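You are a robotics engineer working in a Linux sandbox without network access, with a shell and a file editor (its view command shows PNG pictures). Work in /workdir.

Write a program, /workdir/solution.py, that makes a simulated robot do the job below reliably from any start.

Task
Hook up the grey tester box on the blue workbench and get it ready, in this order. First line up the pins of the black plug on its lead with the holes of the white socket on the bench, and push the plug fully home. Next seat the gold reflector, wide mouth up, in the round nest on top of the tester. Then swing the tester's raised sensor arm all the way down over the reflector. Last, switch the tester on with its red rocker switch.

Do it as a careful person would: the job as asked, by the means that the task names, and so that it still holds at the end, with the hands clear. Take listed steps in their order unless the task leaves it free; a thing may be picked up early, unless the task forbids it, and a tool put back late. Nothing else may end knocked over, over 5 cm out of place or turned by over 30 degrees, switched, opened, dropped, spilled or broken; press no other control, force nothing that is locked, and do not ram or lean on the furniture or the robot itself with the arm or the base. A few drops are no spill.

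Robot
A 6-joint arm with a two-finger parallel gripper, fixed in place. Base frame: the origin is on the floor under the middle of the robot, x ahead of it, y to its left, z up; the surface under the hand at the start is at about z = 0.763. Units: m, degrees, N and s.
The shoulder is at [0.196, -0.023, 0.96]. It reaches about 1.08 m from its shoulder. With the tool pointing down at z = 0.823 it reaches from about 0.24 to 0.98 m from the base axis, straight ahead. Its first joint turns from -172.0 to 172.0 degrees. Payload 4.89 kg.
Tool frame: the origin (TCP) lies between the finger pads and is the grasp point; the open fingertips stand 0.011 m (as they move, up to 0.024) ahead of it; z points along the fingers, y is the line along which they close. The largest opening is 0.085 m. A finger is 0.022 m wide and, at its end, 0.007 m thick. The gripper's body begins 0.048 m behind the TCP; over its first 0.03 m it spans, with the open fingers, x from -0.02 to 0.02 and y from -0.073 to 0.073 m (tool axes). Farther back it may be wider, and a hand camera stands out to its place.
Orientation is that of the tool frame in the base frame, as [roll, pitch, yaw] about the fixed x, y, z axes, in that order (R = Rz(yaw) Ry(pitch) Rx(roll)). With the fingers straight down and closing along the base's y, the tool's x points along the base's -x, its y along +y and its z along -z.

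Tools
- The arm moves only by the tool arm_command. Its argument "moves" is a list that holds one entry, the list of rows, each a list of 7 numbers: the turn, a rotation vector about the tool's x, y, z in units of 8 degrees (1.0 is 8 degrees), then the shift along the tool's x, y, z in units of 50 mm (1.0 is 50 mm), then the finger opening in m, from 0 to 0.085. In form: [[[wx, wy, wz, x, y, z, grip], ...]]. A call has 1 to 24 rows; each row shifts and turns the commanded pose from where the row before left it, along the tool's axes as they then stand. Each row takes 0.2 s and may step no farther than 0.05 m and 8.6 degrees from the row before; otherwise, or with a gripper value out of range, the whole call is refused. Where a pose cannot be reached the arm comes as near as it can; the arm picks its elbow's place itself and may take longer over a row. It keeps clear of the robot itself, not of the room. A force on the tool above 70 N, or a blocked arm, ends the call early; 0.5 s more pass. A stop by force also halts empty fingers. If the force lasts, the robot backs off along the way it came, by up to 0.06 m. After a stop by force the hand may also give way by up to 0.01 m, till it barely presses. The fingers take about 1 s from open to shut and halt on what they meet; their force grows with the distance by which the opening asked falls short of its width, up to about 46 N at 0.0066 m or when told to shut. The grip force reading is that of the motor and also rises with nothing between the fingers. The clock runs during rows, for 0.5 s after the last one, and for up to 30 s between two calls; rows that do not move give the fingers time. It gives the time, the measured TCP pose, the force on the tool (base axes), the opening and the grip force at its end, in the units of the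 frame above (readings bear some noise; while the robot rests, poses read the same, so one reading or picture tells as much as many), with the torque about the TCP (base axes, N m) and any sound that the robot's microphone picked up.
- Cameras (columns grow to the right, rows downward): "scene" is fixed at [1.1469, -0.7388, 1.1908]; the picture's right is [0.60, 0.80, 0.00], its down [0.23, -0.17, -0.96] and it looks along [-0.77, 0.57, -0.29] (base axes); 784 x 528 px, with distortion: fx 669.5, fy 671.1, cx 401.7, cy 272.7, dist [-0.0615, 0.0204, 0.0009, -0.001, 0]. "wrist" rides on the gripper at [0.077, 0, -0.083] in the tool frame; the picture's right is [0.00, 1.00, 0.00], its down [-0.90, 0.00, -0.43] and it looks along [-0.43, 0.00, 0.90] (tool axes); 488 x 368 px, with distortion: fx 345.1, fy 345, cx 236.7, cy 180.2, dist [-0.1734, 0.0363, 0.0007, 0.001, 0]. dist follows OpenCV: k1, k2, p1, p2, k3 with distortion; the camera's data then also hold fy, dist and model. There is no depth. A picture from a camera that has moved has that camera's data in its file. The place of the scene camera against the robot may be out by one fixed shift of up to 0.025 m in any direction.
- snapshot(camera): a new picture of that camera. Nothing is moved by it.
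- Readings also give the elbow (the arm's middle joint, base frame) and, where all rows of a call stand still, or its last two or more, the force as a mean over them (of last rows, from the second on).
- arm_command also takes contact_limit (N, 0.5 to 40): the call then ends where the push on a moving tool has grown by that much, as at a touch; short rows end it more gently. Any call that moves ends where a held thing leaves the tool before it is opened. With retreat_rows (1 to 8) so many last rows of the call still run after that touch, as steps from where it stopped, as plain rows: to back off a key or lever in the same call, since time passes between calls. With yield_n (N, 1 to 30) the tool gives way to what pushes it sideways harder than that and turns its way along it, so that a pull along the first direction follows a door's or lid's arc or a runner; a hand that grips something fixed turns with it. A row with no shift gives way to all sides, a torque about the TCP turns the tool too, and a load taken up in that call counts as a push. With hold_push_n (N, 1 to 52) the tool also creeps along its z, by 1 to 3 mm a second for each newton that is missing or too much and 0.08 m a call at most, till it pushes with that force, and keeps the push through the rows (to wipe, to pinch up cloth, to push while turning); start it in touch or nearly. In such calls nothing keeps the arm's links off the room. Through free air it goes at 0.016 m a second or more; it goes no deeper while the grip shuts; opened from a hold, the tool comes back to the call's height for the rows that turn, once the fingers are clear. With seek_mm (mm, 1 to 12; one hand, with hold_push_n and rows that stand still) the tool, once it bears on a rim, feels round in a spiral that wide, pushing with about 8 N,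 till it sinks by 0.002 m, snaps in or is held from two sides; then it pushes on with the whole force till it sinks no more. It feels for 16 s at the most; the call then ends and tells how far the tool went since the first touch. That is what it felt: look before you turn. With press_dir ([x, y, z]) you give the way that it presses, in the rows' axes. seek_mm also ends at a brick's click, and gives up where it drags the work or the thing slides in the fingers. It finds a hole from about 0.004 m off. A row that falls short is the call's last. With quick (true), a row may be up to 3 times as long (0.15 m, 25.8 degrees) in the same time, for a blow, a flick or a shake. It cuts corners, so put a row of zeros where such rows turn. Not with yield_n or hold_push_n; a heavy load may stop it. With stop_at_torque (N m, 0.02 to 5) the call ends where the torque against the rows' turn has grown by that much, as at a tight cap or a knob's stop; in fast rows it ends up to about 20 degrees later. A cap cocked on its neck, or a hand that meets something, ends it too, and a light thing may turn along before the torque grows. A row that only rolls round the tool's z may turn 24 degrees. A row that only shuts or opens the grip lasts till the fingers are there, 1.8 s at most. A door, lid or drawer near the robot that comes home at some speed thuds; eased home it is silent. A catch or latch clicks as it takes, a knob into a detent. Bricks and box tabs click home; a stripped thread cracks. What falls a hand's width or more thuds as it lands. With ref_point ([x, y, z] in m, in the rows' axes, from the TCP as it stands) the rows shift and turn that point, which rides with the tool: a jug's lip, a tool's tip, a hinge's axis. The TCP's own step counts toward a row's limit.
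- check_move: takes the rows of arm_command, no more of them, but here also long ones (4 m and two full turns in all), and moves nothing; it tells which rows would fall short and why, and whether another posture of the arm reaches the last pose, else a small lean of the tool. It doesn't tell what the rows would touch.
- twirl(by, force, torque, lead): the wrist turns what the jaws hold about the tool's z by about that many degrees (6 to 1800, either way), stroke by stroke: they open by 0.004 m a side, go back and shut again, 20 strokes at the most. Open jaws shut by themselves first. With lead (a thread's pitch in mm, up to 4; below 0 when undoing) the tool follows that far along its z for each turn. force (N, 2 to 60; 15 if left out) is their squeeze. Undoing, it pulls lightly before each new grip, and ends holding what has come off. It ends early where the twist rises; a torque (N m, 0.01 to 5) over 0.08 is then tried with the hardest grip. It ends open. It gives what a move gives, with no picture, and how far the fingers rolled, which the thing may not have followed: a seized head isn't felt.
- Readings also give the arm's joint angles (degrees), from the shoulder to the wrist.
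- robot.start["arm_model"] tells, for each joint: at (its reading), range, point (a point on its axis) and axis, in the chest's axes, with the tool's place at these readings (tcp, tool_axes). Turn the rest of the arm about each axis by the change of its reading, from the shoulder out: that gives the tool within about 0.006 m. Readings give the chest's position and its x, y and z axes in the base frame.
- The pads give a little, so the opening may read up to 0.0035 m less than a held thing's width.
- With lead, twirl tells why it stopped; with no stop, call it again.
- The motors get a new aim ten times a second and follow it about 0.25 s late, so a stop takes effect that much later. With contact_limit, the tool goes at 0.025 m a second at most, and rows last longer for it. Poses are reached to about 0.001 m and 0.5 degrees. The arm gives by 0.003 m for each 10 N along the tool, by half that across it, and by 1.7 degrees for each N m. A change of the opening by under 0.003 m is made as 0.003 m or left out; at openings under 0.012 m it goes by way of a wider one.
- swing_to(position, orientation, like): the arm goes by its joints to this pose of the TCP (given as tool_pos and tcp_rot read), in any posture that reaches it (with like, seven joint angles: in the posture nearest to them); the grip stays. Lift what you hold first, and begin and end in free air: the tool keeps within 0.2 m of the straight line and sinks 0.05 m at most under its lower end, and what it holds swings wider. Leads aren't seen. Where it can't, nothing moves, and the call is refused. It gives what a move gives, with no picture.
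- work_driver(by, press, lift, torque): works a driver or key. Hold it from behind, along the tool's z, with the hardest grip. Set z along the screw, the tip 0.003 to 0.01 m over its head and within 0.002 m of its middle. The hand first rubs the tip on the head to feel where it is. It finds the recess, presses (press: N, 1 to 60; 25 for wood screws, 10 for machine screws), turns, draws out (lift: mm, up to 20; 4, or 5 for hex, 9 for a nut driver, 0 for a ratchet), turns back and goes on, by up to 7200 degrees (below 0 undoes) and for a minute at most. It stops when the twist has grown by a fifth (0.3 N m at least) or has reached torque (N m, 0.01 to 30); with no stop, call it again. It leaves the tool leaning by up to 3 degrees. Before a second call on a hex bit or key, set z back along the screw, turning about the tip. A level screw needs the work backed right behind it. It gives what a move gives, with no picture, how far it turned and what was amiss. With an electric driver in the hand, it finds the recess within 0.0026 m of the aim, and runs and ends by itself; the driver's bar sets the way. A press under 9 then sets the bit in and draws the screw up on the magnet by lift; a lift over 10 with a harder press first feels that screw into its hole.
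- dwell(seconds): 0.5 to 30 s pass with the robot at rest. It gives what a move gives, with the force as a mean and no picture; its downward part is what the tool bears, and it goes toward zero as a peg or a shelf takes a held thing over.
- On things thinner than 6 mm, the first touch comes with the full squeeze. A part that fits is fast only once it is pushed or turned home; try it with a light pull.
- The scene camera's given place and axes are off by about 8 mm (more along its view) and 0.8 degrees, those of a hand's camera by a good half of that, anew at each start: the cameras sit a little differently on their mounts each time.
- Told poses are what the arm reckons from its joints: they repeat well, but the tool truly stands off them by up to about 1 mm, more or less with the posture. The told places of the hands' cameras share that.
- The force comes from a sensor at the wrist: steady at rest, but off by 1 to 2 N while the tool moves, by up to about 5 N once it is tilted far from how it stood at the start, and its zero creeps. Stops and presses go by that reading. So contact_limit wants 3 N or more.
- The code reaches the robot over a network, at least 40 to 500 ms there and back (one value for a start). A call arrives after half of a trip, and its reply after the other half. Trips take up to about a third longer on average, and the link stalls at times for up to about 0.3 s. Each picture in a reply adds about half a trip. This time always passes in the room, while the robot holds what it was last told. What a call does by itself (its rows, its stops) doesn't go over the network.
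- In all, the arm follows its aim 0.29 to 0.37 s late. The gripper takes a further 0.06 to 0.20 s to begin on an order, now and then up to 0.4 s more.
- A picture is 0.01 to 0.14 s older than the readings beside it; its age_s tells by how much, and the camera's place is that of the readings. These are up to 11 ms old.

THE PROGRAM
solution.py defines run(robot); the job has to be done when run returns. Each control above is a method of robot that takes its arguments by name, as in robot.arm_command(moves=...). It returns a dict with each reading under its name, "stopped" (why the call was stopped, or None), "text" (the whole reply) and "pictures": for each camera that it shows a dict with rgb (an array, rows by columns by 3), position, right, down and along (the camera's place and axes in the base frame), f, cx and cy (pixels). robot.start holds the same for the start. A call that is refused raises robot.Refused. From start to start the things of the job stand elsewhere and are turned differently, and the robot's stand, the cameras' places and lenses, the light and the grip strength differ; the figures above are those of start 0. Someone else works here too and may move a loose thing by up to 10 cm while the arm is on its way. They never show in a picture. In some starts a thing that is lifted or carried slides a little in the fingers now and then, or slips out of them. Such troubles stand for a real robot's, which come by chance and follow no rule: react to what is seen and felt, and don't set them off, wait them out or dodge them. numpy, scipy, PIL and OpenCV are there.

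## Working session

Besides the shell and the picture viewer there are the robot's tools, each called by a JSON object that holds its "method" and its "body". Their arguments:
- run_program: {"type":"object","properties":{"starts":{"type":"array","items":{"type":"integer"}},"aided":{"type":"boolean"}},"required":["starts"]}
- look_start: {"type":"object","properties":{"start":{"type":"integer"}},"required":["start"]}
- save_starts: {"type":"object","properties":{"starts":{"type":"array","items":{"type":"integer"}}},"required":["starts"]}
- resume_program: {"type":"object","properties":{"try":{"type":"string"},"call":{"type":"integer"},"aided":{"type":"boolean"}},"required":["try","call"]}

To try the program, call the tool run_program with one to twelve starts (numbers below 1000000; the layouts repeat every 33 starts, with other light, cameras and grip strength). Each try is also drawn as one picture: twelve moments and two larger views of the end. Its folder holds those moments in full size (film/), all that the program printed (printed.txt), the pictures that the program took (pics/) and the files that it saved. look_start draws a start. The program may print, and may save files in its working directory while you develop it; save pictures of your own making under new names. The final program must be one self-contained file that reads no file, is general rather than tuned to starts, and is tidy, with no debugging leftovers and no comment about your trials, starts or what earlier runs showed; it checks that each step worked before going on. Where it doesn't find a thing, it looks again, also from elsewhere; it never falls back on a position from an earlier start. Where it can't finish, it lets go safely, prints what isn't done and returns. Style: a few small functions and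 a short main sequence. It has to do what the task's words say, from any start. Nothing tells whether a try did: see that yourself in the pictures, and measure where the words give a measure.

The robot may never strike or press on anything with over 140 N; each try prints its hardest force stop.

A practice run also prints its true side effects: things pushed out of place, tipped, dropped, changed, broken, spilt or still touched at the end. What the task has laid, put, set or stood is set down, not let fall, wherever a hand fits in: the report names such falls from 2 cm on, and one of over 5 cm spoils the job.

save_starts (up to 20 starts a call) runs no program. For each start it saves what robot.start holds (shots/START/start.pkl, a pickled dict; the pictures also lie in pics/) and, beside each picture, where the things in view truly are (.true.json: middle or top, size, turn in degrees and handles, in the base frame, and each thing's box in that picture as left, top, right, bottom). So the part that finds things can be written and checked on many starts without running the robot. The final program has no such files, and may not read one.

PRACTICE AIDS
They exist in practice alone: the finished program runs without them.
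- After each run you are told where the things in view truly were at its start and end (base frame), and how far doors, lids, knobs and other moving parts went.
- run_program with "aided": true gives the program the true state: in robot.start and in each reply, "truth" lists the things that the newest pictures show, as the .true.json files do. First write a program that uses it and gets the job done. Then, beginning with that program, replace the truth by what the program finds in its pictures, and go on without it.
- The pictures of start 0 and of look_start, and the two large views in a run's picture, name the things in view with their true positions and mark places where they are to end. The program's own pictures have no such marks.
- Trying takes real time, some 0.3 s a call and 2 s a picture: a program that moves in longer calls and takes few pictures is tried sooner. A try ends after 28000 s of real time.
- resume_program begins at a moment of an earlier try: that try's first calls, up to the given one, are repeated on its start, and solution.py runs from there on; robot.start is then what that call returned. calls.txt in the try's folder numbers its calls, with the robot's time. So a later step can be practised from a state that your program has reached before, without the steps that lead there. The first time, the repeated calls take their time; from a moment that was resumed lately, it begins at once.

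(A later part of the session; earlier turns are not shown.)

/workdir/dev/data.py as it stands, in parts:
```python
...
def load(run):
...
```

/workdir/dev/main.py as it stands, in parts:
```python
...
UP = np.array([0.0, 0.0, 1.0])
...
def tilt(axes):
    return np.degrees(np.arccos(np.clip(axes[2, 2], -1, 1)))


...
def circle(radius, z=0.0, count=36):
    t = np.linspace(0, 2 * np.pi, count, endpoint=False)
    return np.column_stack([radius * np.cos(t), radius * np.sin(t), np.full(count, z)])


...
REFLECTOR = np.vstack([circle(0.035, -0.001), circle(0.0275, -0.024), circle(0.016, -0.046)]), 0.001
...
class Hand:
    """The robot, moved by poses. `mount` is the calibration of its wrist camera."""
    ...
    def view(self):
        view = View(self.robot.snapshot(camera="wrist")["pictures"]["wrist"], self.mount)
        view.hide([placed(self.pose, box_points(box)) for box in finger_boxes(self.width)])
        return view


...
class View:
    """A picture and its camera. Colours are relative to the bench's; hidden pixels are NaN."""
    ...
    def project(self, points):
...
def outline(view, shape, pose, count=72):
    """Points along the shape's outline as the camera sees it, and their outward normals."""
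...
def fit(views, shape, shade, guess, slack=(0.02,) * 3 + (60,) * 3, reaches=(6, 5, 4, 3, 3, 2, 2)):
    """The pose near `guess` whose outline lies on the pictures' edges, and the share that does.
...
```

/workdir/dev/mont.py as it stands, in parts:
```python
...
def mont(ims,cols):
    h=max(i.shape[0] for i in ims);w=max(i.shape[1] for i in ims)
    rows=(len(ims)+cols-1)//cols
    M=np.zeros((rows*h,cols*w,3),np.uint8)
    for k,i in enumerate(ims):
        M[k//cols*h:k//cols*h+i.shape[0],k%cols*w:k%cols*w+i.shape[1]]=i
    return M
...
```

```bash
cd /workdir; sed -n 421,900p dev/main.py
```

```text
        rows, gaps, weights = [], [], []
        for view in views:
            points, normals = outline(view, shape, pose)
            gap, weight, pixel = edge_gaps(view, shade, points, normals, reach)
            rows.append(np.hstack([normals, np.cross(points - pose[0], normals)]) / pixel)
            gaps.append(gap)
            weights.append(weight)
        rows, gaps, weights = np.vstack(rows), np.concatenate(gaps), np.concatenate(weights)
        strayed = np.r_[pose[0] - guess[0], turn_of(pose[1] @ guess[1].T)]
        step = np.zeros(6)
        for _ in range(4):
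            w = np.nan_to_num(weights) / (1 + ((gaps - rows @ step) / (0.25 * reach)) ** 2)
            step = np.linalg.solve(rows.T @ (rows * w[:, None]) + prior.T @ prior,
                                   rows.T @ (w * gaps) - prior.T @ prior @ strayed)
        pose = pose[0] + step[:3], rotation(step[3:]) @ pose[1]
    hits = weights * np.exp(-0.5 * ((gaps - rows @ step) / (0.25 * reach)) ** 2)
    return pose, np.nansum(hits) / max(np.isfinite(hits).sum(), len(hits) / 3)


def best_fit(views, shape, shade, guesses, **options):
    return max((fit(views, shape, shade, guess, **options) for guess in guesses), key=lambda f: f[1])


def crossing(views, points):
    """The point nearest to the lines of sight, one from each view through its point."""
    across = [np.eye(3) - np.outer(d, d) for d in (unit(p - v.pose[0]) for v, p in zip(views, points))]
    return np.linalg.solve(sum(across), sum(a @ p for a, p in zip(across, points)))


# ---------------------------------------------------------------- the bench

class Bench:
    """The fixed things, as far as they are found, and the hand's ways among them."""

    def __init__(self, hand):
        self.hand = hand
        self.tester = self.socket = None
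        self.arm_angle = None
        self.sightings = []

    @property
    def top(self):
        return BENCH_ABOUT if self.tester is None else self.tester[0][2] - TESTER_HEIGHT

    @property
    def safe_height(self):
        return self.top + TESTER_HEIGHT + KNOB_TOP + 0.045

    def head(self, angle):
        """The pose under the sensor head, x away from the post; at angle 0 it is over the nest."""
        out = yawed(-angle) @ -POST
        return placed(self.tester, POST + out), self.tester[1] @ yawed(heading(out))

    def solids(self):
        """The fixed things as (pose, box) pairs."""
        found = [] if self.socket is None else [(self.socket, SOCKET_BOX)]
        if self.tester is not None:
            post = POST + [-0.011, -0.011, 0.0], POST + [0.011, 0.011, HEAD_TOP]
            found += [(self.tester, box) for box in (TESTER_BOX, NEST_BOX, post)]
        if self.arm_angle is not None:
            found += [(self.head(self.arm_angle), box) for box in (
                ((-0.09, -0.008, 0.095), (0.0, 0.008, HEAD_TOP)),
                ((-0.019, -0.019, 0.08), (0.019, 0.019, HEAD_TOP)),
                ((-0.008, -0.008, HEAD_TOP), (0.008, 0.008, KNOB_TOP)))]
        return found

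    def room(self, poses, opening):
        """The least distance of the hand, in any of these poses, from the fixed things."""
        points = hand_points(opening)
        points = np.vstack([placed(pose, points) for pose in poses])
        return min([points[:, 2].min() - self.top]
                   + [box_distance(box, local(pose, points)).min() for pose, box in self.solids()])

    def go(self, goal):
        """Take the empty hand to the goal, over the top of things unless the straight way is free."""
        hand, stops = self.hand, [goal]
        far = np.linalg.norm((goal[0] - hand.pose[0])[:2]) > 0.15
        if far or self.room(path([hand.pose, goal], 0.02), hand.width) < 0.025:
            stops = [shifted(pose, UP * max(self.safe_height - pose[0][2], 0))
                     for pose in (hand.pose, goal)] + [goal]
        if not hand.move(*stops):
            hand.rise(0.03)

    def look(self, target, distance, turn=0.0, lean=0.0):
        """A view of the target, with the wrist turned by `turn` from its middle."""
        self.go(self.hand.viewpoint(target, distance, bearing(target) + 180 + turn, lean))
        return self.hand.view()

    def sweep(self, near, height):
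        """Views with a level grid under each: of the place `near`, then ever farther from it."""
        stations = [yawed(angle) @ [radius, 0.0, 0.0] + [0.06, 0.0, 0.0]
                    for radius in (0.45, 0.72) for angle in range(-90, 46, 27)]
        stations.sort(key=lambda s: np.linalg.norm((s - near)[:2]))
        for target, turn in [(near, 0)] + [(s, 0) for s in stations] + [(near, 90), (near, -90)]:
            target = np.r_[target[:2], self.top + height]
            yield self.look(target, 0.42, turn), level_grid(target, 0.33, 0.0015)

    def calibrate(self):
        """Adjust the camera's mount, the tester and the socket to all sightings of their marks."""
        things = [name for name in ("tester", "socket") if getattr(self, name) is not None]

        def misses(x):
            self.hand.mount[:] = x[:6]
            for name, (*place, yaw) in zip(things, x[6:].reshape(-1, 4)):
                setattr(self, name, (np.array(place), yawed(yaw)))
            seen = [view.project(placed(getattr(self, name), mark)) - pixel
                    for view, name, mark, pixel in self.sightings]
            return np.r_[np.ravel(seen) / 0.3, x[:3] / 0.01, x[3:6] / 0.008]

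        start = [np.r_[place, heading(axes[:, 0])] for place, axes in (getattr(self, n) for n in things)]
        x = least_squares(misses, np.concatenate([self.hand.mount, *start]), x_scale="jac").x
        x = least_squares(misses, x, x_scale="jac", loss="cauchy", f_scale=1.5).x
        return 0.3 * np.median(np.abs(misses(x)[:-6]))


def find_tester(bench):
    """Find the tester and measure it from three sides."""
    scene = View(bench.hand.robot.start["pictures"]["scene"], np.zeros(6)).pose
    sight = scene[1] @ [0.0, 0.25, 1.0]
    watched = scene[0] + sight * (BENCH_ABOUT - scene[0][2]) / min(sight[2], -0.2)
    watched[:2] *= np.clip(np.linalg.norm(watched[:2]), 0.5, 0.75) / np.linalg.norm(watched[:2])
    for view, grid in bench.sweep(watched, TESTER_HEIGHT):
        bench.tester = tester_in(view, grid)
        if bench.tester is None:
            continue
        middle = placed(bench.tester, [0.06, -0.01, 0.0])
        views = [bench.look(middle, 0.33, turn) for turn in (80, -10, -100)]
        bench.sightings = []
        for view in views:
            for mark, found in zip(TESTER_MARKS, tester_marks(view, level_grid(middle, 0.12, 0.001))):
                near = [p for p in found if np.linalg.norm(local(bench.tester, p) - mark) < 0.028]
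                bench.sightings += [(view, "tester", mark, view.project(p)) for p in near[:1]]
        if len(bench.sightings) >= 7 and bench.calibrate() < 0.5:
            bench.arm_angle = sensor_arm_angle(bench, views)
            return
        bench.tester = None
    raise Unfinished("the tester was not found")


def sensor_arm_angle(bench, views):
    """The angle at which the sensor head's outline matches the pictures best."""
    def contrast(angle):
        total = 0.0
        for view in views:
            points, normals = outline(view, HEAD, bench.head(angle), 36)
            inner, outer = not_plug(view.at(np.array([points - normals * 0.0015, points + normals * 0.0015])))
            total += np.nansum(np.clip(np.log(outer / inner), -0.3, 0.3))
        return total
    angles = np.arange(-6, 140, 0.5)
    return angles[ndimage.gaussian_filter1d([contrast(a) for a in angles], 1.5).argmax()]


def find_socket(bench):
    """Find the socket and measure its holes from close by; its x points away from the tester."""
    known = list(bench.sightings)
    for view, grid in bench.sweep(placed(bench.tester, LEAD_OUTLET + [0.2, 0, 0]), -SOCKET_BOX[0][2]):
        holes = holes_in(view, grid)
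        if holes is None:
            continue
        middle, along = holes.mean(0), holes[0] - holes[1]
        along *= np.sign(along @ (middle - bench.tester[0]))
        bench.socket, bench.sightings = (middle, yawed(heading(along))), list(known)
        for turn, lean in ((-110, 0), (-25, -20), (65, 0)):
            view = bench.look(middle, 0.18, turn, lean)
            holes = holes_in(view, level_grid(middle, 0.05, 0.0004))
            if holes is not None:
                for mark, hole in zip(SOCKET_HOLES, sorted(holes, key=lambda p: -p @ along)):
                    bench.sightings.append((view, "socket", mark, view.project(hole)))
        if len(bench.sightings) >= len(known) + 4 and bench.calibrate() < 0.5:
            return
        bench.socket = None
    raise Unfinished("the socket was not found")


def find_loose(bench, near, height, blobs_in, pose_in):
    """Sweep for a loose thing and measure it from three sides: its pose and those views."""
    rejected = []
    for view, grid in bench.sweep(near, height):
        for hint in blobs_in(bench, view, grid)[:3]:
            if np.linalg.norm(hint[:2]) > 1.05 or sum(np.linalg.norm(hint - r) < 0.03 for r in rejected) > 1:
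                continue
            views = [bench.look(hint, 0.31, turn) for turn in (80, 0, -80)]
            seen = [blobs_in(bench, v, level_grid(hint, 0.08, 0.001)) for v in views]
            middles = [min(s, key=lambda p: np.linalg.norm(p - hint)) for s in seen if s]
            if len(middles) > 1:
                pose = pose_in(views, crossing([v for v, s in zip(views, seen) if s], middles))
                if pose is not None:
                    return pose, views
            rejected.append(hint)
    return None, None


def pose_in_hand(hand, shape, shade, expected):
    """Where the held thing is: it can only have slid along the pads or turned between them."""
    guesses = [shifted(expected, hand.pose[1] @ [x, 0.0, z]) for x in (0, -0.005, 0.005) for z in (0, 0.006)]
    return best_fit([hand.view()], shape, shade, guesses, slack=(0.01, 0.001, 0.01, 0.5, 8, 1),
                    reaches=(10, 8, 6, 4, 3, 3, 3))


def carried(held, start, goal):
    """The pose that `held` has after riding along from `start` to `goal`."""
    return placed(goal, local(start, held[0])), goal[1] @ start[1].T @ held[1]


# ---------------------------------------------------------------- the plug

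def plug_blobs(bench, view, grid):
    r, g, b = np.moveaxis(view.at(grid), -1, 0)
    fixed = view.cover([placed(pose, box_points(box)) for pose, box in bench.solids()])
    fixed = cv2.remap(np.uint8(fixed), np.float32(view.project(grid)), None, cv2.INTER_NEAREST)
    dark = (g < 0.45) | ((g < 0.95) & (blurred(r / (g + b), 1.0) > 0.565))
    return blobs(dark & (r < 0.8 * (g + b)) & (fixed == 0), grid, 0.021)


def lead_seen(views, pose):
    """How plainly a dark lead leaves the plug along its -x."""
    stub = placed(pose, [[(-x, y, 0.0) for x in np.arange(0.02, 0.034, 0.002)] for y in (-0.007, 0, 0.007)])
    lines = [not_plug(view.at(stub)) for view in views]
    return np.nansum([np.clip(np.log(np.minimum(s[0], s[2]) / s[1]), -0.1, 0.3) for s in lines])


def plug_pose(views, middle):
    leans = [np.zeros(3), *circle(0.45, count=4)]
    guesses = [(middle, yawed(yaw) @ rotation(lean)) for yaw in range(0, 90, 18) for lean in leans]
    (place, axes), _ = best_fit(views, PLUG, not_plug, guesses)
    turned = [(place, axes @ turn) for turn in Rotation.create_group("O").as_matrix()]
    fits = [fit(views, PLUG, not_plug, pose, reaches=(3, 2, 2)) for pose in turned if tilt(pose[1]) < 60]
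    pose, score = max(fits, key=lambda f: f[1] + 0.05 * lead_seen(views, f[0]))
    print("plug", np.round(pose[0], 4), round(heading(pose[1][:, 0]), 1), round(tilt(pose[1]), 1), round(score, 2), round(lead_seen(views, pose), 2))
    return pose if score > 0.5 else None


def lead_winding(bench, plug, views):
    """How far the lead turns left on its way from the tester to the plug, found by following it."""
    outlet = placed(bench.tester, LEAD_OUTLET)
    point, back = placed(plug, [-PLUG_HALF[0], 0, 0]), heading(-plug[1][:, 0])
    start = back
    for _ in range(18):
        point[2] = max(point[2] - 0.002, bench.top + 0.006)
        bends = np.arange(-28, 29, 4)
        ahead = np.array([point + np.outer([0.006, 0.010, 0.014], yawed(back + b)[:, 0]) for b in bends])
        shades = np.nan_to_num([not_plug(view.at(ahead)) for view in views], nan=0.7)
        back += bends[(shades.mean((0, 2)) + 0.0005 * np.abs(bends)).argmin()]
        point = point + 0.008 * yawed(back)[:, 0]
    back += wrapped(heading(outlet - point) - back)
    back += wrapped(heading(-bench.tester[1][:, 0]) - back)
    return start - back


def plug_grip(bench, plug, winding, opening):
    """A grip across the plug's sides that has room and lets the wrist unwind the lead."""
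    unwind = wrapped(heading(bench.socket[1][:, 0]) - heading(plug[1][:, 0]) + winding) - winding
    options = []
    for side, depth, share in itertools.product((0, 180), (0.011, 0.017), (0.0, 0.2, 0.4)):
        grip = placed(plug, [0, 0, depth]), righted(plug[1], share) @ facing(side)
        goal = placed(bench.socket, [0, 0, 0.065]), bench.socket[1] @ facing(side)
        lifted = np.r_[grip[0][:2], goal[0][2]], grip[1]
        way = path([shifted(grip, -0.05 * grip[1][:, 2]), grip, lifted, goal], 0.01)
        cost = (4000 * max(0.005 - bench.room(way, opening), 0)
                + 20 * (abs(spin_between(grip, goal) - unwind) > 180)
                + 3 * max(abs(wrist_angle(grip)) - 155, 0) + 3 * max(abs(wrist_angle(goal)) - 155, 0)
                + 0.5 * share * tilt(plug[1]) + 100 * depth + side / 360)
        options.append((cost, grip, goal))
    print("grip", round(winding), round(unwind), [round(o[0], 1) for o in options])
    return min(options, key=lambda option: option[0])[1:]


def pick(bench, shape, shade, pose, grip, opening, squeeze):
    """Take hold of the thing if it is still there; tell whether the fingers have shut on it."""
    hand = bench.hand
    hand.grip(opening)
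    bench.go(shifted(grip, -0.055 * grip[1][:, 2]))
    seen, score = fit([hand.view()], shape, shade, pose, slack=(0.002,) * 3 + (2,) * 3, reaches=(6, 4, 3, 3))
    print("recheck", np.round((seen[0] - pose[0]) * 1000, 1), round(score, 2))
    if score < 0.35 or np.linalg.norm(seen[0] - pose[0]) > 0.004:
        return False
    if not hand.move(grip, step=0.005, contact_limit=6):
        hand.move(shifted(hand.pose, -0.05 * grip[1][:, 2]))
        return False
    hand.grip(squeeze)
    return True


def let_go(hand, opening):
    hand.grip(opening)
    hand.move(shifted(hand.pose, -0.06 * hand.pose[1][:, 2]), step=0.015)


def holds_plug(hand):
    return 0.031 < hand.width < 0.039


def insert_plug(bench, plug):
    """Line the held plug's pins up with the holes and push; tell whether they went in."""
    hand, socket = bench.hand, bench.socket
    for _ in range(3):
        plug, score = pose_in_hand(hand, PLUG, not_plug, plug)
        print("in hand", np.round(local(hand.pose, plug[0]) * 1000, 1), np.round(np.degrees(turn_of(socket[1].T @ plug[1])), 1), round(score, 2))
        lined_up = shifted(socket, UP * 0.006 - PIN_TIPS)
        held, start = plug, hand.pose
        hand.move(carried(hand.pose, plug, lined_up), step=0.006)
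        hand.feel(-UP * 0.014, 5)
        if not holds_plug(hand):
            return False
        print("touch", np.round(local(socket, placed(carried(held, start, hand.pose), PIN_TIPS)) * 1000, 1))
        hand.push(48, seek_mm=5)
        plug = carried(held, start, hand.pose)
        print("pushed", np.round(local(socket, placed(plug, PIN_TIPS)) * 1000, 1), hand.reading.get("heard"), hand.reading["stopped"])
        if local(socket, placed(plug, PIN_TIPS))[2] < -0.008 or not holds_plug(hand):
            return True
        hand.rise(0.02)
        plug = carried(held, start, hand.pose)
    return False


def plug_gap(bench):
    """The gap between the socket and a plug that is seen standing in it, else None."""
    home = shifted(bench.socket, UP * PLUG_HALF[2])
    bench.hand.grip(OPEN)
    views = [bench.look(home[0], 0.2, turn, -15) for turn in (-60, 30)]
    guesses = [shifted(home, UP * z) for z in np.arange(0, 0.016, 0.004)]
    pose, score = best_fit(views, PLUG, not_plug, guesses, slack=(0.002, 0.002, 0.01, 3, 3, 3))
    off = local(bench.socket, pose[0])
    print("gap", np.round(off * 1000 - [0, 0, 15], 1), round(score, 2), round(tilt(pose[1]), 1))
    standing = score > 0.5 and np.linalg.norm(off[:2]) < 0.003 and tilt(pose[1]) < 6
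    return off[2] - PLUG_HALF[2] if standing and off[2] - PLUG_HALF[2] < PIN_LENGTH - 0.003 else None


def press_plug_home(bench):
    """Press on the plug's back until no gap is seen; tell whether it is home."""
    hand = bench.hand
    for _ in range(3):
        gap = plug_gap(bench)
        if gap is None or gap < 0.001:
            return gap is not None
        hand.grip(0.0)
        over = gap + 2 * PLUG_HALF[2] + tip_reach(0.0) + 0.01
        bench.go((bench.socket[0] + UP * over, facing(bearing(bench.socket[0]) + 180)))
        hand.feel(-UP * 0.02, 5)
        hand.push(52)
        hand.rise(0.08)
    return False


def plug_in(bench):
    hand = bench.hand
    near = (placed(bench.tester, LEAD_OUTLET) + bench.socket[0]) / 2
    for _ in range(TRIES):
        hand.grip(OPEN)
        plug, views = find_loose(bench, near, 0.033, plug_blobs, plug_pose)
        if plug is None:
            raise Unfinished("the plug was not found")
        near = plug[0]
        grip, over_socket = plug_grip(bench, plug, lead_winding(bench, plug, views), 0.05)
        if not pick(bench, PLUG, not_plug, plug, grip, 0.05, 0.0):
            continue
        print("width", hand.width)
        plug = carried((plug[0], righted(plug[1], 0)), grip, hand.pose)
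        start = hand.pose
        lifted = np.r_[grip[0][:2], over_socket[0][2]], grip[1]
        if holds_plug(hand) and hand.move(lifted, over_socket, step=0.02) and holds_plug(hand):
            insert_plug(bench, carried(plug, start, hand.pose))
        near = hand.pose[0]
        let_go(hand, 0.055)
        if press_plug_home(bench):
            return
    raise Unfinished("the plug did not go home")


# ---------------------------------------------------------------- the reflector

def gold_blobs(bench, view, grid):
    r, _, b = np.moveaxis(view.at(grid), -1, 0)
    return blobs(r > 2.2 * b, grid, 0.036)


def reflector_pose(views, middle):
    leans = [np.zeros(3), *circle(1.15, count=12)]
    guesses = [(middle + rotation(lean) @ UP * 0.013 * np.linalg.norm(lean), rotation(lean)) for lean in leans]
    pose, score = best_fit(views, REFLECTOR, not_gold, guesses, reaches=(10, 8, 6, 4, 3, 3, 3))
    print("reflector", np.round(pose[0], 4), round(tilt(pose[1]), 1), round(score, 2))
    return pose if score > 0.45 else None


def reflector_way(bench, reflector):
    """A grip across the mouth and the stops from there to over the nest, with room all the way."""
    over = TESTER_HEIGHT + NEST_BOX[1][2] + 0.012 - REFLECTOR_FOOT[2] + bench.top
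    goal = np.r_[bench.tester[0][:2], over], facing(heading(bench.head(0)[1][:, 0]))
    options = []
    for turn in range(0, 360, 30):
        grip = reflector[0] - UP * 0.003, facing(heading(goal[1][:, 0]) + turn)
        if abs(wrist_angle(grip)) > 155:
            continue
        lifted = np.r_[grip[0][:2], max(over, grip[0][2] + 0.02)], grip[1]
        room_here = bench.room(path([shifted(grip, UP * 0.07), grip], 0.02), OPEN)
        for via in [0.5 * (lifted[0] - goal[0]), *circle(0.15, count=8), *circle(0.3, count=12)]:
            stops = [lifted, (goal[0] + via, goal[1]), goal]
            length = np.linalg.norm(stops[1][0] - lifted[0]) + np.linalg.norm(via)
            options.append((length + abs(wrapped(turn)) / 1000 + 50 * max(0.015 - room_here, 0), grip, stops))
    best = None
    for cost, grip, stops in sorted(options, key=lambda option: option[0]):
        if best is not None and cost > best[0]:
            break
        cost += 50 * max(0.025 - bench.room(path(stops, 0.02), OPEN), 0)
        if best is None or cost < best[0]:
            best = cost, grip, stops
    print("way", round(best[0], 3), round(wrist_angle(best[1])), np.round(local(bench.tester, best[2][1][0]), 3))
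    return best[1:]


def holds_reflector(hand):
    return 0.0685 < hand.width < 0.079


def reflector_seated(bench):
    seat = shifted(bench.tester, -REFLECTOR_FOOT)
    views = [bench.look(seat[0], 0.26, turn) for turn in (110, 30)]
    pose, score = fit(views, REFLECTOR, not_gold, seat, reaches=(10, 8, 6, 4, 3, 3, 3))
    off = pose[0] - seat[0]
    print("seated", np.round(off * 1000, 1), round(tilt(pose[1]), 1), round(score, 2))
    return score > 0.4 and np.linalg.norm(off[:2]) < 0.006 and abs(off[2]) < 0.004 and tilt(pose[1]) < 7


def seat_reflector(bench):
    hand = bench.hand
    scene = View(hand.robot.snapshot(camera="scene")["pictures"]["scene"], np.zeros(6))
    hints = gold_blobs(bench, scene, level_grid(np.r_[bench.tester[0][:2], bench.top + 0.03], 0.6, 0.003))
    print("hints", np.round(hints, 3).tolist())
    near = placed(bench.tester, [0.0, 0.28, 0.0])
    for _ in range(TRIES):
        reflector, _ = find_loose(bench, near, -REFLECTOR_FOOT[2], gold_blobs, reflector_pose)
        if reflector is None:
            raise Unfinished("the gold reflector was not found")
        near = reflector[0]
        grip, stops = reflector_way(bench, reflector)
        if not pick(bench, REFLECTOR, not_gold, reflector, grip, OPEN, 0.066):
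            continue
        print("width", hand.width)
        start = hand.pose
        reflector = reflector[0], start[1] @ facing(0)
        if holds_reflector(hand) and hand.move(*stops, step=0.02) and holds_reflector(hand):
            held, score = pose_in_hand(hand, REFLECTOR, not_gold, carried(reflector, start, hand.pose))
            print("in hand", np.round(local(hand.pose, held[0]) * 1000, 1), round(tilt(held[1]), 1), round(score, 2))
            over = bench.tester[0] - REFLECTOR_FOOT + UP * 0.016, righted(held[1])
            start = hand.pose
            hand.move(carried(hand.pose, held, over), step=0.006)
            hand.feel(-UP * 0.024, 4)
            print("set", np.round(local(bench.tester, placed(carried(held, start, hand.pose), REFLECTOR_FOOT)) * 1000, 1), hand.reading["stopped"])
        near = hand.pose[0]
        let_go(hand, OPEN)
        if reflector_seated(bench):
            return
    raise Unfinished("the reflector is not seated")


# ---------------------------------------------------------------- the sensor arm and the switch

def swing_sensor_arm(bench):
    """Take the knob loosely between the fingers and lead it round to its stop."""
    hand = bench.hand

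    def at_knob(angle):
        place, axes = bench.head(angle)
        return place + UP * (HEAD_TOP + 0.005 + tip_reach(0.02)), axes @ facing(0)

    for force in (12, 22, 35):
        hand.grip(0.036)
        bench.go(shifted(at_knob(bench.arm_angle), UP * 0.04))
        if not hand.feel(at_knob(bench.arm_angle)[0] - hand.pose[0], 6):
            hand.grip(0.02)
            print("knob width", hand.width, hand.reading["wrist_force"])
            hand.move(*[at_knob(a) for a in np.arange(bench.arm_angle, 4, -3)])
            print("swung", hand.reading["wrist_force"], hand.reading["stopped"])
            hand.move(*[at_knob(a) for a in np.arange(min(bench.arm_angle, 4), -9, -1.5)], contact_limit=force)
            print("end", np.round(local(bench.head(0), hand.pose[0]) * 1000, 1), hand.reading["wrist_force"], hand.reading.get("heard"), hand.reading["stopped"])
        let_go(hand, 0.036)
        hand.grip(OPEN)
        target = placed(bench.tester, POST / 2 + UP * HEAD_TOP)
        bench.arm_angle = sensor_arm_angle(bench, [bench.look(target, 0.26, turn) for turn in (110, 30)])
        print("arm angle", bench.arm_angle)
```

```bash
cd /workdir; cat dev/wrap.py dev/mont.py dev/data.py dev/t4.py dev/show.py; cat solution.py
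```

```text
_run = run
def run(robot):
    import pickle
    log = [("start", {}, robot.start)]
    class Proxy:
        start = robot.start; Refused = robot.Refused
        def __getattr__(self, name):
            def call(**k):
                r = getattr(robot, name)(**k); log.append((name, k, r))
                if r.get("stopped") and "as much as was asked" not in r["stopped"]: print("  #%d %s" % (len(log) - 1, r["stopped"][:110]))
                return r
            return call
    import sys
    out = sys.stdout; sys.stdout = open("dbg.txt", "w")
    try: _run(Proxy())
    finally:
        sys.stdout.close(); sys.stdout = out
        pickle.dump(log, open("log.pkl", "wb"))
import pickle,numpy as np,cv2,sys
def mont(ims,cols):
    h=max(i.shape[0] for i in ims);w=max(i.shape[1] for i in ims)
    rows=(len(ims)+cols-1)//cols
    M=np.zeros((rows*h,cols*w,3),np.uint8)
    for k,i in enumerate(ims):
        M[k//cols*h:k//cols*h+i.shape[0],k%cols*w:k%cols*w+i.shape[1]]=i
    return M
if __name__=='__main__':
  for g in range(0,20,6):
    ims=[]
    for s in range(g,min(g+6,20)):
        d=pickle.load(open(f'shots/{s}/start.pkl','rb'))
        im=d['pictures']['scene']['rgb'][:,:,::-1].copy()
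        cv2.putText(im,str(s),(10,30),0,1,(0,0,255),2)
        ims.append(im)
    cv2.imwrite(f'dev/scene{g}.png',mont(ims,2))
  ims=[]
  for s in range(20):
        d=pickle.load(open(f'shots/{s}/start.pkl','rb'))
        im=d['pictures']['wrist']['rgb'][:,:,::-1].copy()
        cv2.putText(im,str(s),(10,30),0,1,(0,0,255),2)
        ims.append(im)
  cv2.imwrite(f'dev/wrist.png',mont(ims,4))
import pickle,glob,numpy as np
from mont import mont
def load(run):
    D={}
    for d in sorted(glob.glob(f'/workdir/runs/{run:03d}_start*'),key=lambda x:int(x.split('start')[-1])):
        try: L=pickle.load(open(d+'/log.pkl','rb'))
        except FileNotFoundError: continue
        T={}
        for t,r in L:
            for x in r.get('truth',[]): T.setdefault(x['name'],x)
        D[int(d.split('start')[-1])]=(L,T)
    return D
def u8(a): return np.clip(np.nan_to_num(a),0,255).astype(np.uint8)
from main import *; from data import *
import time
np.set_printoptions(precision=1,suppress=True,linewidth=200)
D=load(6); M=pickle.load(open('mounts.pkl','rb')); ims=[]
class R: pass
for s,(L,T) in D.items():
    rb=R(); rb.start=L[0][1]; h=Hand(rb); b=Bench(h); t0=time.time()
    def V(k):
        h.reading=L[k][1]; rb.snapshot=lambda camera:L[k][1]; return h.view()
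    nest=np.array(T['tester nest']['top']); sock=np.array(T['socket']['centre'])+UP*0.011
    p=tester_in(V(1),level_grid(np.array([0.6,-0.3,0.808]),0.33,0.0015))
    h.mount[:]=M[s]; b.tester=nest,yawed(T['socket']['yaw']); b.socket=sock,b.tester[1]
    b.arm_angle=sensor_arm_angle(b,[V(k) for k in (2,3,4)])
    H=[holes_in(V(k),level_grid(sock,*((0.33,0.0015) if k in(1,5,9,10,11) else (0.05,0.0004)))) for k in (1,5,6,7,8,9,10,11)]
    print('==',s,'tester',None if p is None else (p[0]-nest)*1000,'arm',b.arm_angle,'holes',[None if x is None else round(np.linalg.norm(x.mean(0)-sock)*1000) for x in H],round(time.time()-t0,1))
    pc=np.array(T['tester plug']['centre'])+UP*0.009
    print('  plug blobs',[[round(np.linalg.norm((x-pc)[:2])*1000) for x in plug_blobs(b,V(k),level_grid(np.r_[pc[:2],b.top+0.033],0.33,0.0015))] for k in (1,4,5,9,10,11)])
    views=[V(k) for k in (9,10,11)]
    seen=[plug_blobs(b,v,level_grid(pc,0.08,0.001))[0] for v in views]; t0=time.time()
    P=plug_pose(views,crossing(views,seen)); w=lead_winding(b,P,views); print('  truth yaw',T['tester plug']['yaw'],T['tester plug']['tilt'],(crossing(views,seen)-pc)*1000,round(time.time()-t0,1)); plug_grip(b,P,w,0.05)
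    gc=np.array(T['gold reflector']['centre'])+UP*0.0235
    print('  gold blobs',[[round(np.linalg.norm((x-gc)[:2])*1000) for x in gold_blobs(b,V(k),level_grid(gc,0.6,0.003))] for k in (1,4,5,9,12,13)], [round(np.linalg.norm((x-gc)[:2])*1000) for x in gold_blobs(b,View(L[0][1]['pictures']['scene'],np.zeros(6)),level_grid(np.r_[nest[:2],b.top+0.03],0.6,0.003))])
    views=[V(k) for k in (12,13)]; seen=[gold_blobs(b,v,level_grid(gc,0.08,0.001))[0] for v in views]; t0=time.time()
    G=reflector_pose(views,crossing(views,seen)); print('  err',(G[0]-gc)*1000,round(time.time()-t0,1)); reflector_way(b,G); print(round(time.time()-t0,1))
import pickle,cv2,sys,glob
sys.path.insert(0,'dev')
from mont import mont
d=glob.glob(f'runs/{int(sys.argv[1]):03d}_*')[0]
L=pickle.load(open(d+'/log.pkl','rb'))
ims=[]
for k,(t,r) in enumerate(L):
  for c,p in r['pictures'].items():
    im=cv2.resize(p['rgb'][:,:,::-1],(650,490),interpolation=cv2.INTER_CUBIC)
    cv2.putText(im,f'{k} {t}',(10,30),0,1,(0,0,255),2); ims.append(im)
for g in range(0,len(ims),12): cv2.imwrite(f'dev/m{g//12}.png',mont(ims[g:g+12],3))
print(len(ims))
import numpy as np, cv2, pickle
from scipy.spatial.transform import Rotation as Rot
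def rotv(v): return Rot.from_rotvec(v).as_matrix()
def down(yaw):
    """tool down, with tool x at heading yaw (deg)"""
    c,s=np.cos(np.radians(yaw)),np.sin(np.radians(yaw))
    return np.array([[c,s,0],[s,-c,0],[0,0,-1.]])
CAM=np.array([0.077,0,-0.083]); ALONG=np.array([-0.43,0,0.903])
class Arm:
    def __init__(s,robot):
        s.r=robot; s.last=robot.start; s.grip=0.085; s.log=[]; s.truth={}
        s.note(robot.start)
    def note(s,r):
        if 'tool_pos' in r: s.last=r
        for t in r.get('truth',[]) or []:
            s.truth[t['name']]=t
        return r
    @property
    def p(s): return np.array(s.last['tool_pos'])
    @property
    def R(s): return Rot.from_euler('xyz',s.last['tcp_rot'],degrees=True).as_matrix()
    def rows(s,p,R,step=0.04,turn=8):
        p0,R0=s.p,s.R
        w=Rot.from_matrix(R0.T@R).as_rotvec()
        n=int(max(1,np.ceil(np.linalg.norm(p-p0)/step),np.ceil(np.degrees(np.linalg.norm(w))/turn)))
        out=[]
        for i in range(n):
            Ri=R0@rotv(w*i/n)
            out.append([*(np.degrees(w)/n/8),*(Ri.T@(p-p0)/n/0.05),s.grip])
        return [[float(x) for x in r] for r in out]
    def move(s,p,R=None,step=0.04,**k):
        p=np.array(p,float); R=s.R if R is None else R
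        rows=s.rows(p,R,step)+[[0,0,0,0,0,0,s.grip]]*2
        for i in range(0,len(rows),24):
            r=s.note(s.r.arm_command(moves=[rows[i:i+24]],**k))
            if r['stopped']: break
        if r['stopped'] or np.linalg.norm(s.p-p)>0.004: print('short',np.round(s.p-p,3),r['stopped'])
        return r
    def snap(s,tag,cam='wrist'):
        r=s.note(s.r.snapshot(camera=cam))
        s.log.append((tag,{**s.last,**r}))
        return r
    def look(s,tag,target,dist,yaw,pitch=0):
        R=down(yaw)@rotv([0,np.radians(pitch),0])
        p=np.array(target)-R@(CAM+ALONG*dist)
        s.move(p,R); return s.snap(tag)
    def save(s):
        pickle.dump(s.log,open('log.pkl','wb'))
    def cmd(s,rows,tag='',**k):
        r=s.note(s.r.arm_command(moves=[[[float(x) for x in q] for q in rows]],**k))
        print('--',tag,k,'\n   ',' | '.join(l for l in r['text'].split('\n') if not l.startswith(('chest','elbow','joints allow'))))
        return r
    def setgrip(s,g):
        s.grip=g; return s.cmd([[0,0,0,0,0,0,g]],'grip')
    def push(s,d,n,**k):
        return s.cmd([[0,0,0,0,0,d/n/0.05,s.grip]]*n,'push',**k)
def run(robot):
    a=Arm(robot); T=dict(a.truth); Z=np.array([0,0,1.])
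    a.log.append(('start',robot.start))
    az=-30
    a.move([0.06+0.5*np.cos(np.radians(az)),0.5*np.sin(np.radians(az)),1.17],down(180+az)); a.snap('survey')
    T.update(a.truth)
    nest=np.array(T['tester nest']['top']); plug=np.array(T['tester plug']['centre'])+Z*0.01; sock=np.array(T['socket']['centre'])+Z*0.011
    sy=T['socket']['yaw']; ex=down(sy)[:,0]; ey=np.cross(Z,ex)
    mid=nest+ex*0.06-ey*0.02
    a.look('tester',mid,0.33,sy+180)
    a.look('tester',mid,0.33,sy+90)
    a.look('tester',mid,0.33,sy)
    a.look('sock',sock,0.32,sy+45)
    a.look('sock',sock,0.18,sy)
    a.look('sock',sock,0.18,sy+90,-20)
    a.look('sock',sock,0.18,sy+180)
    a.move(a.p+Z*0.15)
    a.look('plug',plug,0.31,240)
    a.look('plug',plug,0.31,150)
    a.look('plug',plug,0.31,60)
    g=np.array(T['gold reflector']['centre'])+Z*0.0235
    a.look('gold',g,0.32,150)
    a.look('gold',g,0.30,240)
    a.save()
```

View /workdir/start0/pics/000_scene.png

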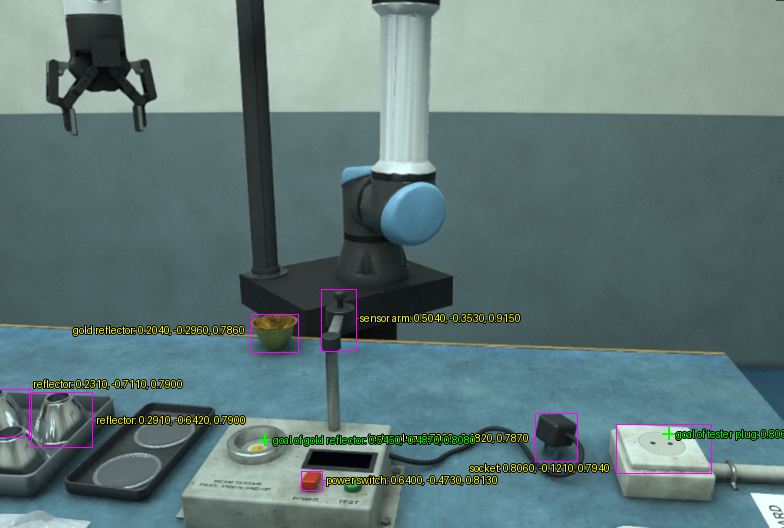

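```bash
cd /workdir; sed -n 895,940p dev/main.py; cat > dev/t5.py <<'EOF'
from main import *; from data import *
D=load(6); M=pickle.load(open('mounts.pkl','rb')); ims=[]
class R: pass
for s,(L,T) in list(D.items()):
    rb=R(); rb.start=L[0][1]; h=Hand(rb); h.mount[:]=M[s]
    def V(k):
        h.reading=L[k][1]; rb.snapshot=lambda camera:L[k][1]; return h.view()
    gc=np.array(T['gold reflector']['centre'])+UP*0.0235
    for k in (12,13):
        v=V(k); c=v.project(gc-UP*0.01); x,y=int(c[0]),int(c[1]); S=2.4; W=62
        im=L[k][1]['pictures']['wrist']['rgb'][:,:,::-1]
        A=np.array([[S,0,-(x-W)*S],[0,S,-(y-W)*S]],float)
        im=cv2.warpAffine(im,A,(int(2*W*S),int(2*W*S)),flags=cv2.INTER_CUBIC)
        p,n=outline(v,REFLECTOR,(gc,np.eye(3)),36)
        for q in v.project(p): cv2.circle(im,tuple(np.int32(np.round(A@[*q,1]))),1,(0,0,255),-1)
        cv2.putText(im,str(s),(5,20),0,0.7,(0,0,255),2)
        ims.append(im)
cv2.imwrite('m0.png',mont(ims,6))
print(T['gold reflector'])
EOF
cd dev; python t5.py
```

```text
            print("end", np.round(local(bench.head(0), hand.pose[0]) * 1000, 1), hand.reading["wrist_force"], hand.reading.get("heard"), hand.reading["stopped"])
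        let_go(hand, 0.036)
        hand.grip(OPEN)
        target = placed(bench.tester, POST / 2 + UP * HEAD_TOP)
        bench.arm_angle = sensor_arm_angle(bench, [bench.look(target, 0.26, turn) for turn in (110, 30)])
        print("arm angle", bench.arm_angle)
        if bench.arm_angle < 2:
            return
    raise Unfinished("the sensor arm is not at its stop")


def switch_on(bench):
    """Press the rocker's raised end with the shut fingers until it tips over."""
    hand = bench.hand
    over = placed(bench.tester, ROCKER_ON_END + UP * (tip_reach(0.0) + 0.01)), bench.tester[1] @ facing(180)
    hand.grip(0.0)
    bench.go(over)
    hand.feel(-UP * 0.02, 3)
    for force in (8, 16, 30):
        print("switch", np.round(local(bench.tester, hand.pose[0]) * 1000, 1), hand.reading.get("heard"))
        hand.feel(-UP * 0.016, force)
    print("switch", np.round(local(bench.tester, hand.pose[0]) * 1000, 1), hand.reading.get("heard"))
    hand.rise(0.06)
    hand.view()
    hand.rise(0.14)
    hand.view()


def run(robot):
    bench = Bench(Hand(robot))
    try:
        find_tester(bench)
        find_socket(bench)
        print("found", np.round(bench.tester[0], 4), np.round(bench.socket[0], 4), bench.arm_angle, np.round(bench.hand.mount * 1000, 1))
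        plug_in(bench)
        seat_reflector(bench)
        swing_sensor_arm(bench)
        switch_on(bench)
    except Unfinished as why:
        print("Not done:", why)
{'name': 'gold reflector', 'centre': [0.222, -0.31, 0.791], 'size': [0.075, 0.073, 0.047], 'yaw': -164.0, 'tilt': 0, 'foot_top_z': [0.768, 0.815]}
```

View /workdir/dev/m0.png

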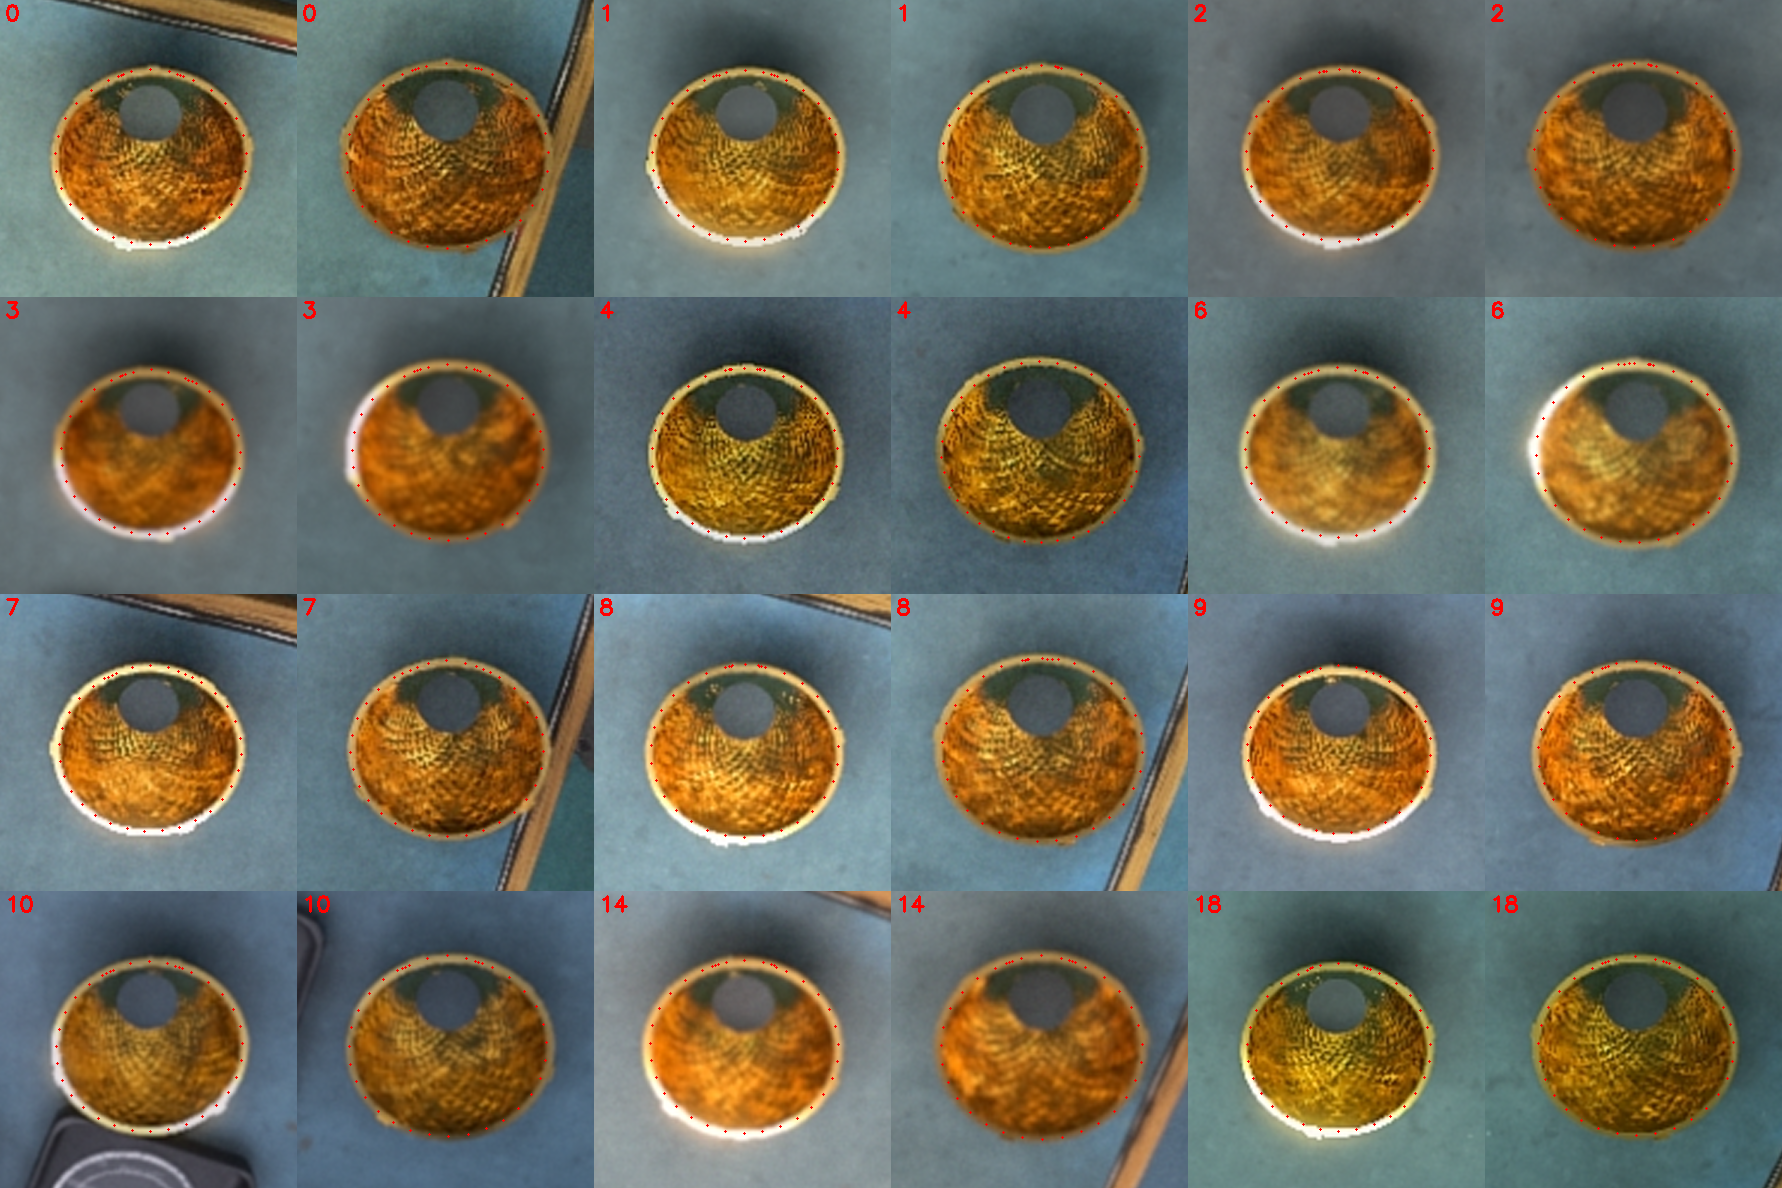

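```bash
cd /workdir/dev; cat > t6.py <<'EOF'
from main import *; from data import *
np.set_printoptions(precision=1,suppress=True,linewidth=200)
D=load(6); M=pickle.load(open('mounts.pkl','rb')); S=[]
class R: pass
for s,(L,T) in list(D.items()):
    rb=R(); rb.start=L[0][1]; h=Hand(rb); h.mount[:]=M[s]
    def V(k):
        h.reading=L[k][1]; rb.snapshot=lambda camera:L[k][1]; return h.view()
    gc=np.array(T['gold reflector']['centre'])+UP*0.0235
    S.append((s,gc,[V(12),V(13)]))
shades={'old':not_gold,
 'b/r2':lambda c: np.clip(np.log(c[...,2]/c[...,0]**2),-1.0,0)/2,
 'b/r1.5':lambda c: np.clip(np.log(c[...,2]/c[...,0]**1.5),-0.8,0)/2,
 'lin':lambda c: np.clip((0.6*c[...,2]-c[...,0]),-1.0,-0.1)/2,
 'lin2':lambda c: np.clip((c[...,2]-c[...,0]),-0.6,0.0)/2,
 }
for name,sh in shades.items():
  for rad in (0.036,0.037,0.0375):
    shape=np.vstack([circle(rad-0.001, -0.001), circle(0.0275, -0.024), circle(0.016, -0.046)]), 0.001
    E=[];sc=[];tl=[]
    for s,gc,views in S:
        p,c=fit(views,shape,sh,(gc+[0.004,-0.003,0.003],np.eye(3)),reaches=(10,8,6,4,3,3,3)); E.append((p[0]-gc)*1000); sc.append(c); tl.append(tilt(p[1]))
    E=np.array(E); print(name,rad,'mean',E.mean(0),'sd',E.std(0),'score',np.round([np.mean(sc),min(sc)],2).tolist(),'tilt',np.round([np.mean(tl),max(tl)],1))
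EOF
python t6.py
```

```text
old 0.036 mean [-2.4  0.8  0.7] sd [0.5 0.5 1. ] score [0.52, 0.44] tilt [6.3 8. ]
old 0.037 mean [-1.   0.7 -1.3] sd [0.5 0.5 0.9] score [0.59, 0.53] tilt [4.8 6.8]
old 0.0375 mean [-0.3  0.6 -2.2] sd [0.5 0.4 1. ] score [0.67, 0.63] tilt [4.  5.2]
b/r2 0.036 mean [-2.9 -1.6  6.2] sd [0.6 1.4 1.4] score [0.48, 0.43] tilt [ 9.2 11. ]
b/r2 0.037 mean [-1.5 -1.   3.6] sd [0.5 0.6 1.5] score [0.56, 0.46] tilt [5.9 7.4]
b/r2 0.0375 mean [-0.9 -0.8  2.5] sd [0.5 0.5 1.2] score [0.63, 0.51] tilt [4.3 5.2]
b/r1.5 0.036 mean [-2.9 -1.7  6. ] sd [0.5 1.5 1.3] score [0.47, 0.42] tilt [ 9.4 10.7]
b/r1.5 0.037 mean [-1.7 -0.9  3.1] sd [0.5 0.6 0.9] score [0.54, 0.43] tilt [6.3 8.1]
b/r1.5 0.0375 mean [-1.  -0.5  1.9] sd [0.5 0.6 1. ] score [0.61, 0.55] tilt [4.5 5.7]
lin 0.036 mean [-2.6 -2.   6.3] sd [0.6 1.1 1.2] score [0.49, 0.45] tilt [ 8.9 11.8]
lin 0.037 mean [-1.4 -1.   3.6] sd [0.5 0.6 1. ] score [0.56, 0.5] tilt [5.7 7.8]
lin 0.0375 mean [-0.8 -0.7  2.5] sd [0.5 0.6 0.9] score [0.63, 0.55] tilt [4.  5.1]
lin2 0.036 mean [-3.  -1.7  6.1] sd [0.6 1.3 1.4] score [0.47, 0.4] tilt [ 9.6 11.6]
lin2 0.037 mean [-1.7 -0.9  3.5] sd [0.4 0.7 1.5] score [0.53, 0.45] tilt [6.2 7.6]
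lin2 0.0375 mean [-1.  -0.5  2.2] sd [0.4 0.6 1.2] score [0.59, 0.53] tilt [4.6 5.9]
```

```bash
cd /workdir/dev; cat > t7.py <<'EOF'
from main import *; from data import *
import json
ims=[]
for s in (0,1,2,4,7,9,10,18):
    d=pickle.load(open(f'../shots/{s}/start.pkl','rb'))
    f=glob.glob(f'../shots/{s}/pics/*scene.true.json')[0]; T=json.load(open(f))
    T=T if isinstance(T,list) else T.get('things',T)
    g=[t for t in T if t['name']=='gold reflector']
    if not g: continue
    g=g[0]; 
    v=View(d['pictures']['scene'],np.zeros(6)); gc=np.array(g['centre'])+UP*0.0235
    box=g.get('box') or g.get('bbox'); x,y=(box[0]+box[2])//2,(box[1]+box[3])//2; S=6; W=35
    A=np.array([[S,0,-(x-W)*S],[0,S,-(y-W)*S]],float)
    im=cv2.warpAffine(d['pictures']['scene']['rgb'][:,:,::-1],A,(int(2*W*S),int(2*W*S)),flags=cv2.INTER_CUBIC)
    p,n=outline(v,REFLECTOR,(gc,np.eye(3)),36); q=v.project(p); q+=np.array([(box[0]+box[2])/2,(box[1]+box[3])/2])-(q.max(0)+q.min(0))/2
    for q in q: cv2.circle(im,tuple(np.int32(np.round(A@[*q,1]))),1,(0,0,255),-1)
    ims.append(im); print(g)
cv2.imwrite('m0.png',mont(ims,4))
EOF
ls ../shots/0 ../shots/0/pics; python t7.py
```

```text
../shots/0:
pics
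start.pkl

../shots/0/pics:
000_scene.json
000_scene.png
000_scene.true.json
000_wrist.json
000_wrist.png
000_wrist.true.json
{'name': 'gold reflector', 'centre': [0.204, -0.296, 0.786], 'size': [0.075, 0.073, 0.047], 'yaw': -47.0, 'tilt': 0, 'foot_top_z': [0.763, 0.81], 'box': [251, 314, 298, 352]}
{'name': 'gold reflector', 'centre': [0.214, -0.462, 0.792], 'size': [0.075, 0.073, 0.047], 'yaw': -117.0, 'tilt': 0, 'foot_top_z': [0.768, 0.815], 'box': [415, 415, 488, 483]}
{'name': 'gold reflector', 'centre': [0.462, -0.287, 0.774], 'size': [0.075, 0.073, 0.047], 'yaw': 85.0, 'tilt': 0, 'foot_top_z': [0.75, 0.797], 'box': [373, 362, 429, 409]}
{'name': 'gold reflector', 'centre': [0.458, -0.131, 0.781], 'size': [0.075, 0.073, 0.047], 'yaw': 38.0, 'tilt': 0, 'foot_top_z': [0.757, 0.804], 'box': [553, 423, 622, 485]}
{'name': 'gold reflector', 'centre': [0.187, -0.355, 0.783], 'size': [0.075, 0.073, 0.047], 'yaw': -5.0, 'tilt': 0, 'foot_top_z': [0.76, 0.807], 'box': [300, 419, 373, 486]}
{'name': 'gold reflector', 'centre': [0.176, -0.421, 0.779], 'size': [0.075, 0.073, 0.047], 'yaw': 37.0, 'tilt': 0, 'foot_top_z': [0.756, 0.803], 'box': [360, 426, 430, 492]}
{'name': 'gold reflector', 'centre': [0.253, -0.525, 0.792], 'size': [0.075, 0.073, 0.047], 'yaw': 138.0, 'tilt': 0, 'foot_top_z': [0.769, 0.816], 'box': [516, 425, 594, 496]}
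{'name': 'gold reflector', 'centre': [0.222, -0.31, 0.791], 'size': [0.075, 0.073, 0.047], 'yaw': -164.0, 'tilt': 0, 'foot_top_z': [0.768, 0.815], 'box': [238, 378, 288, 422]}
```

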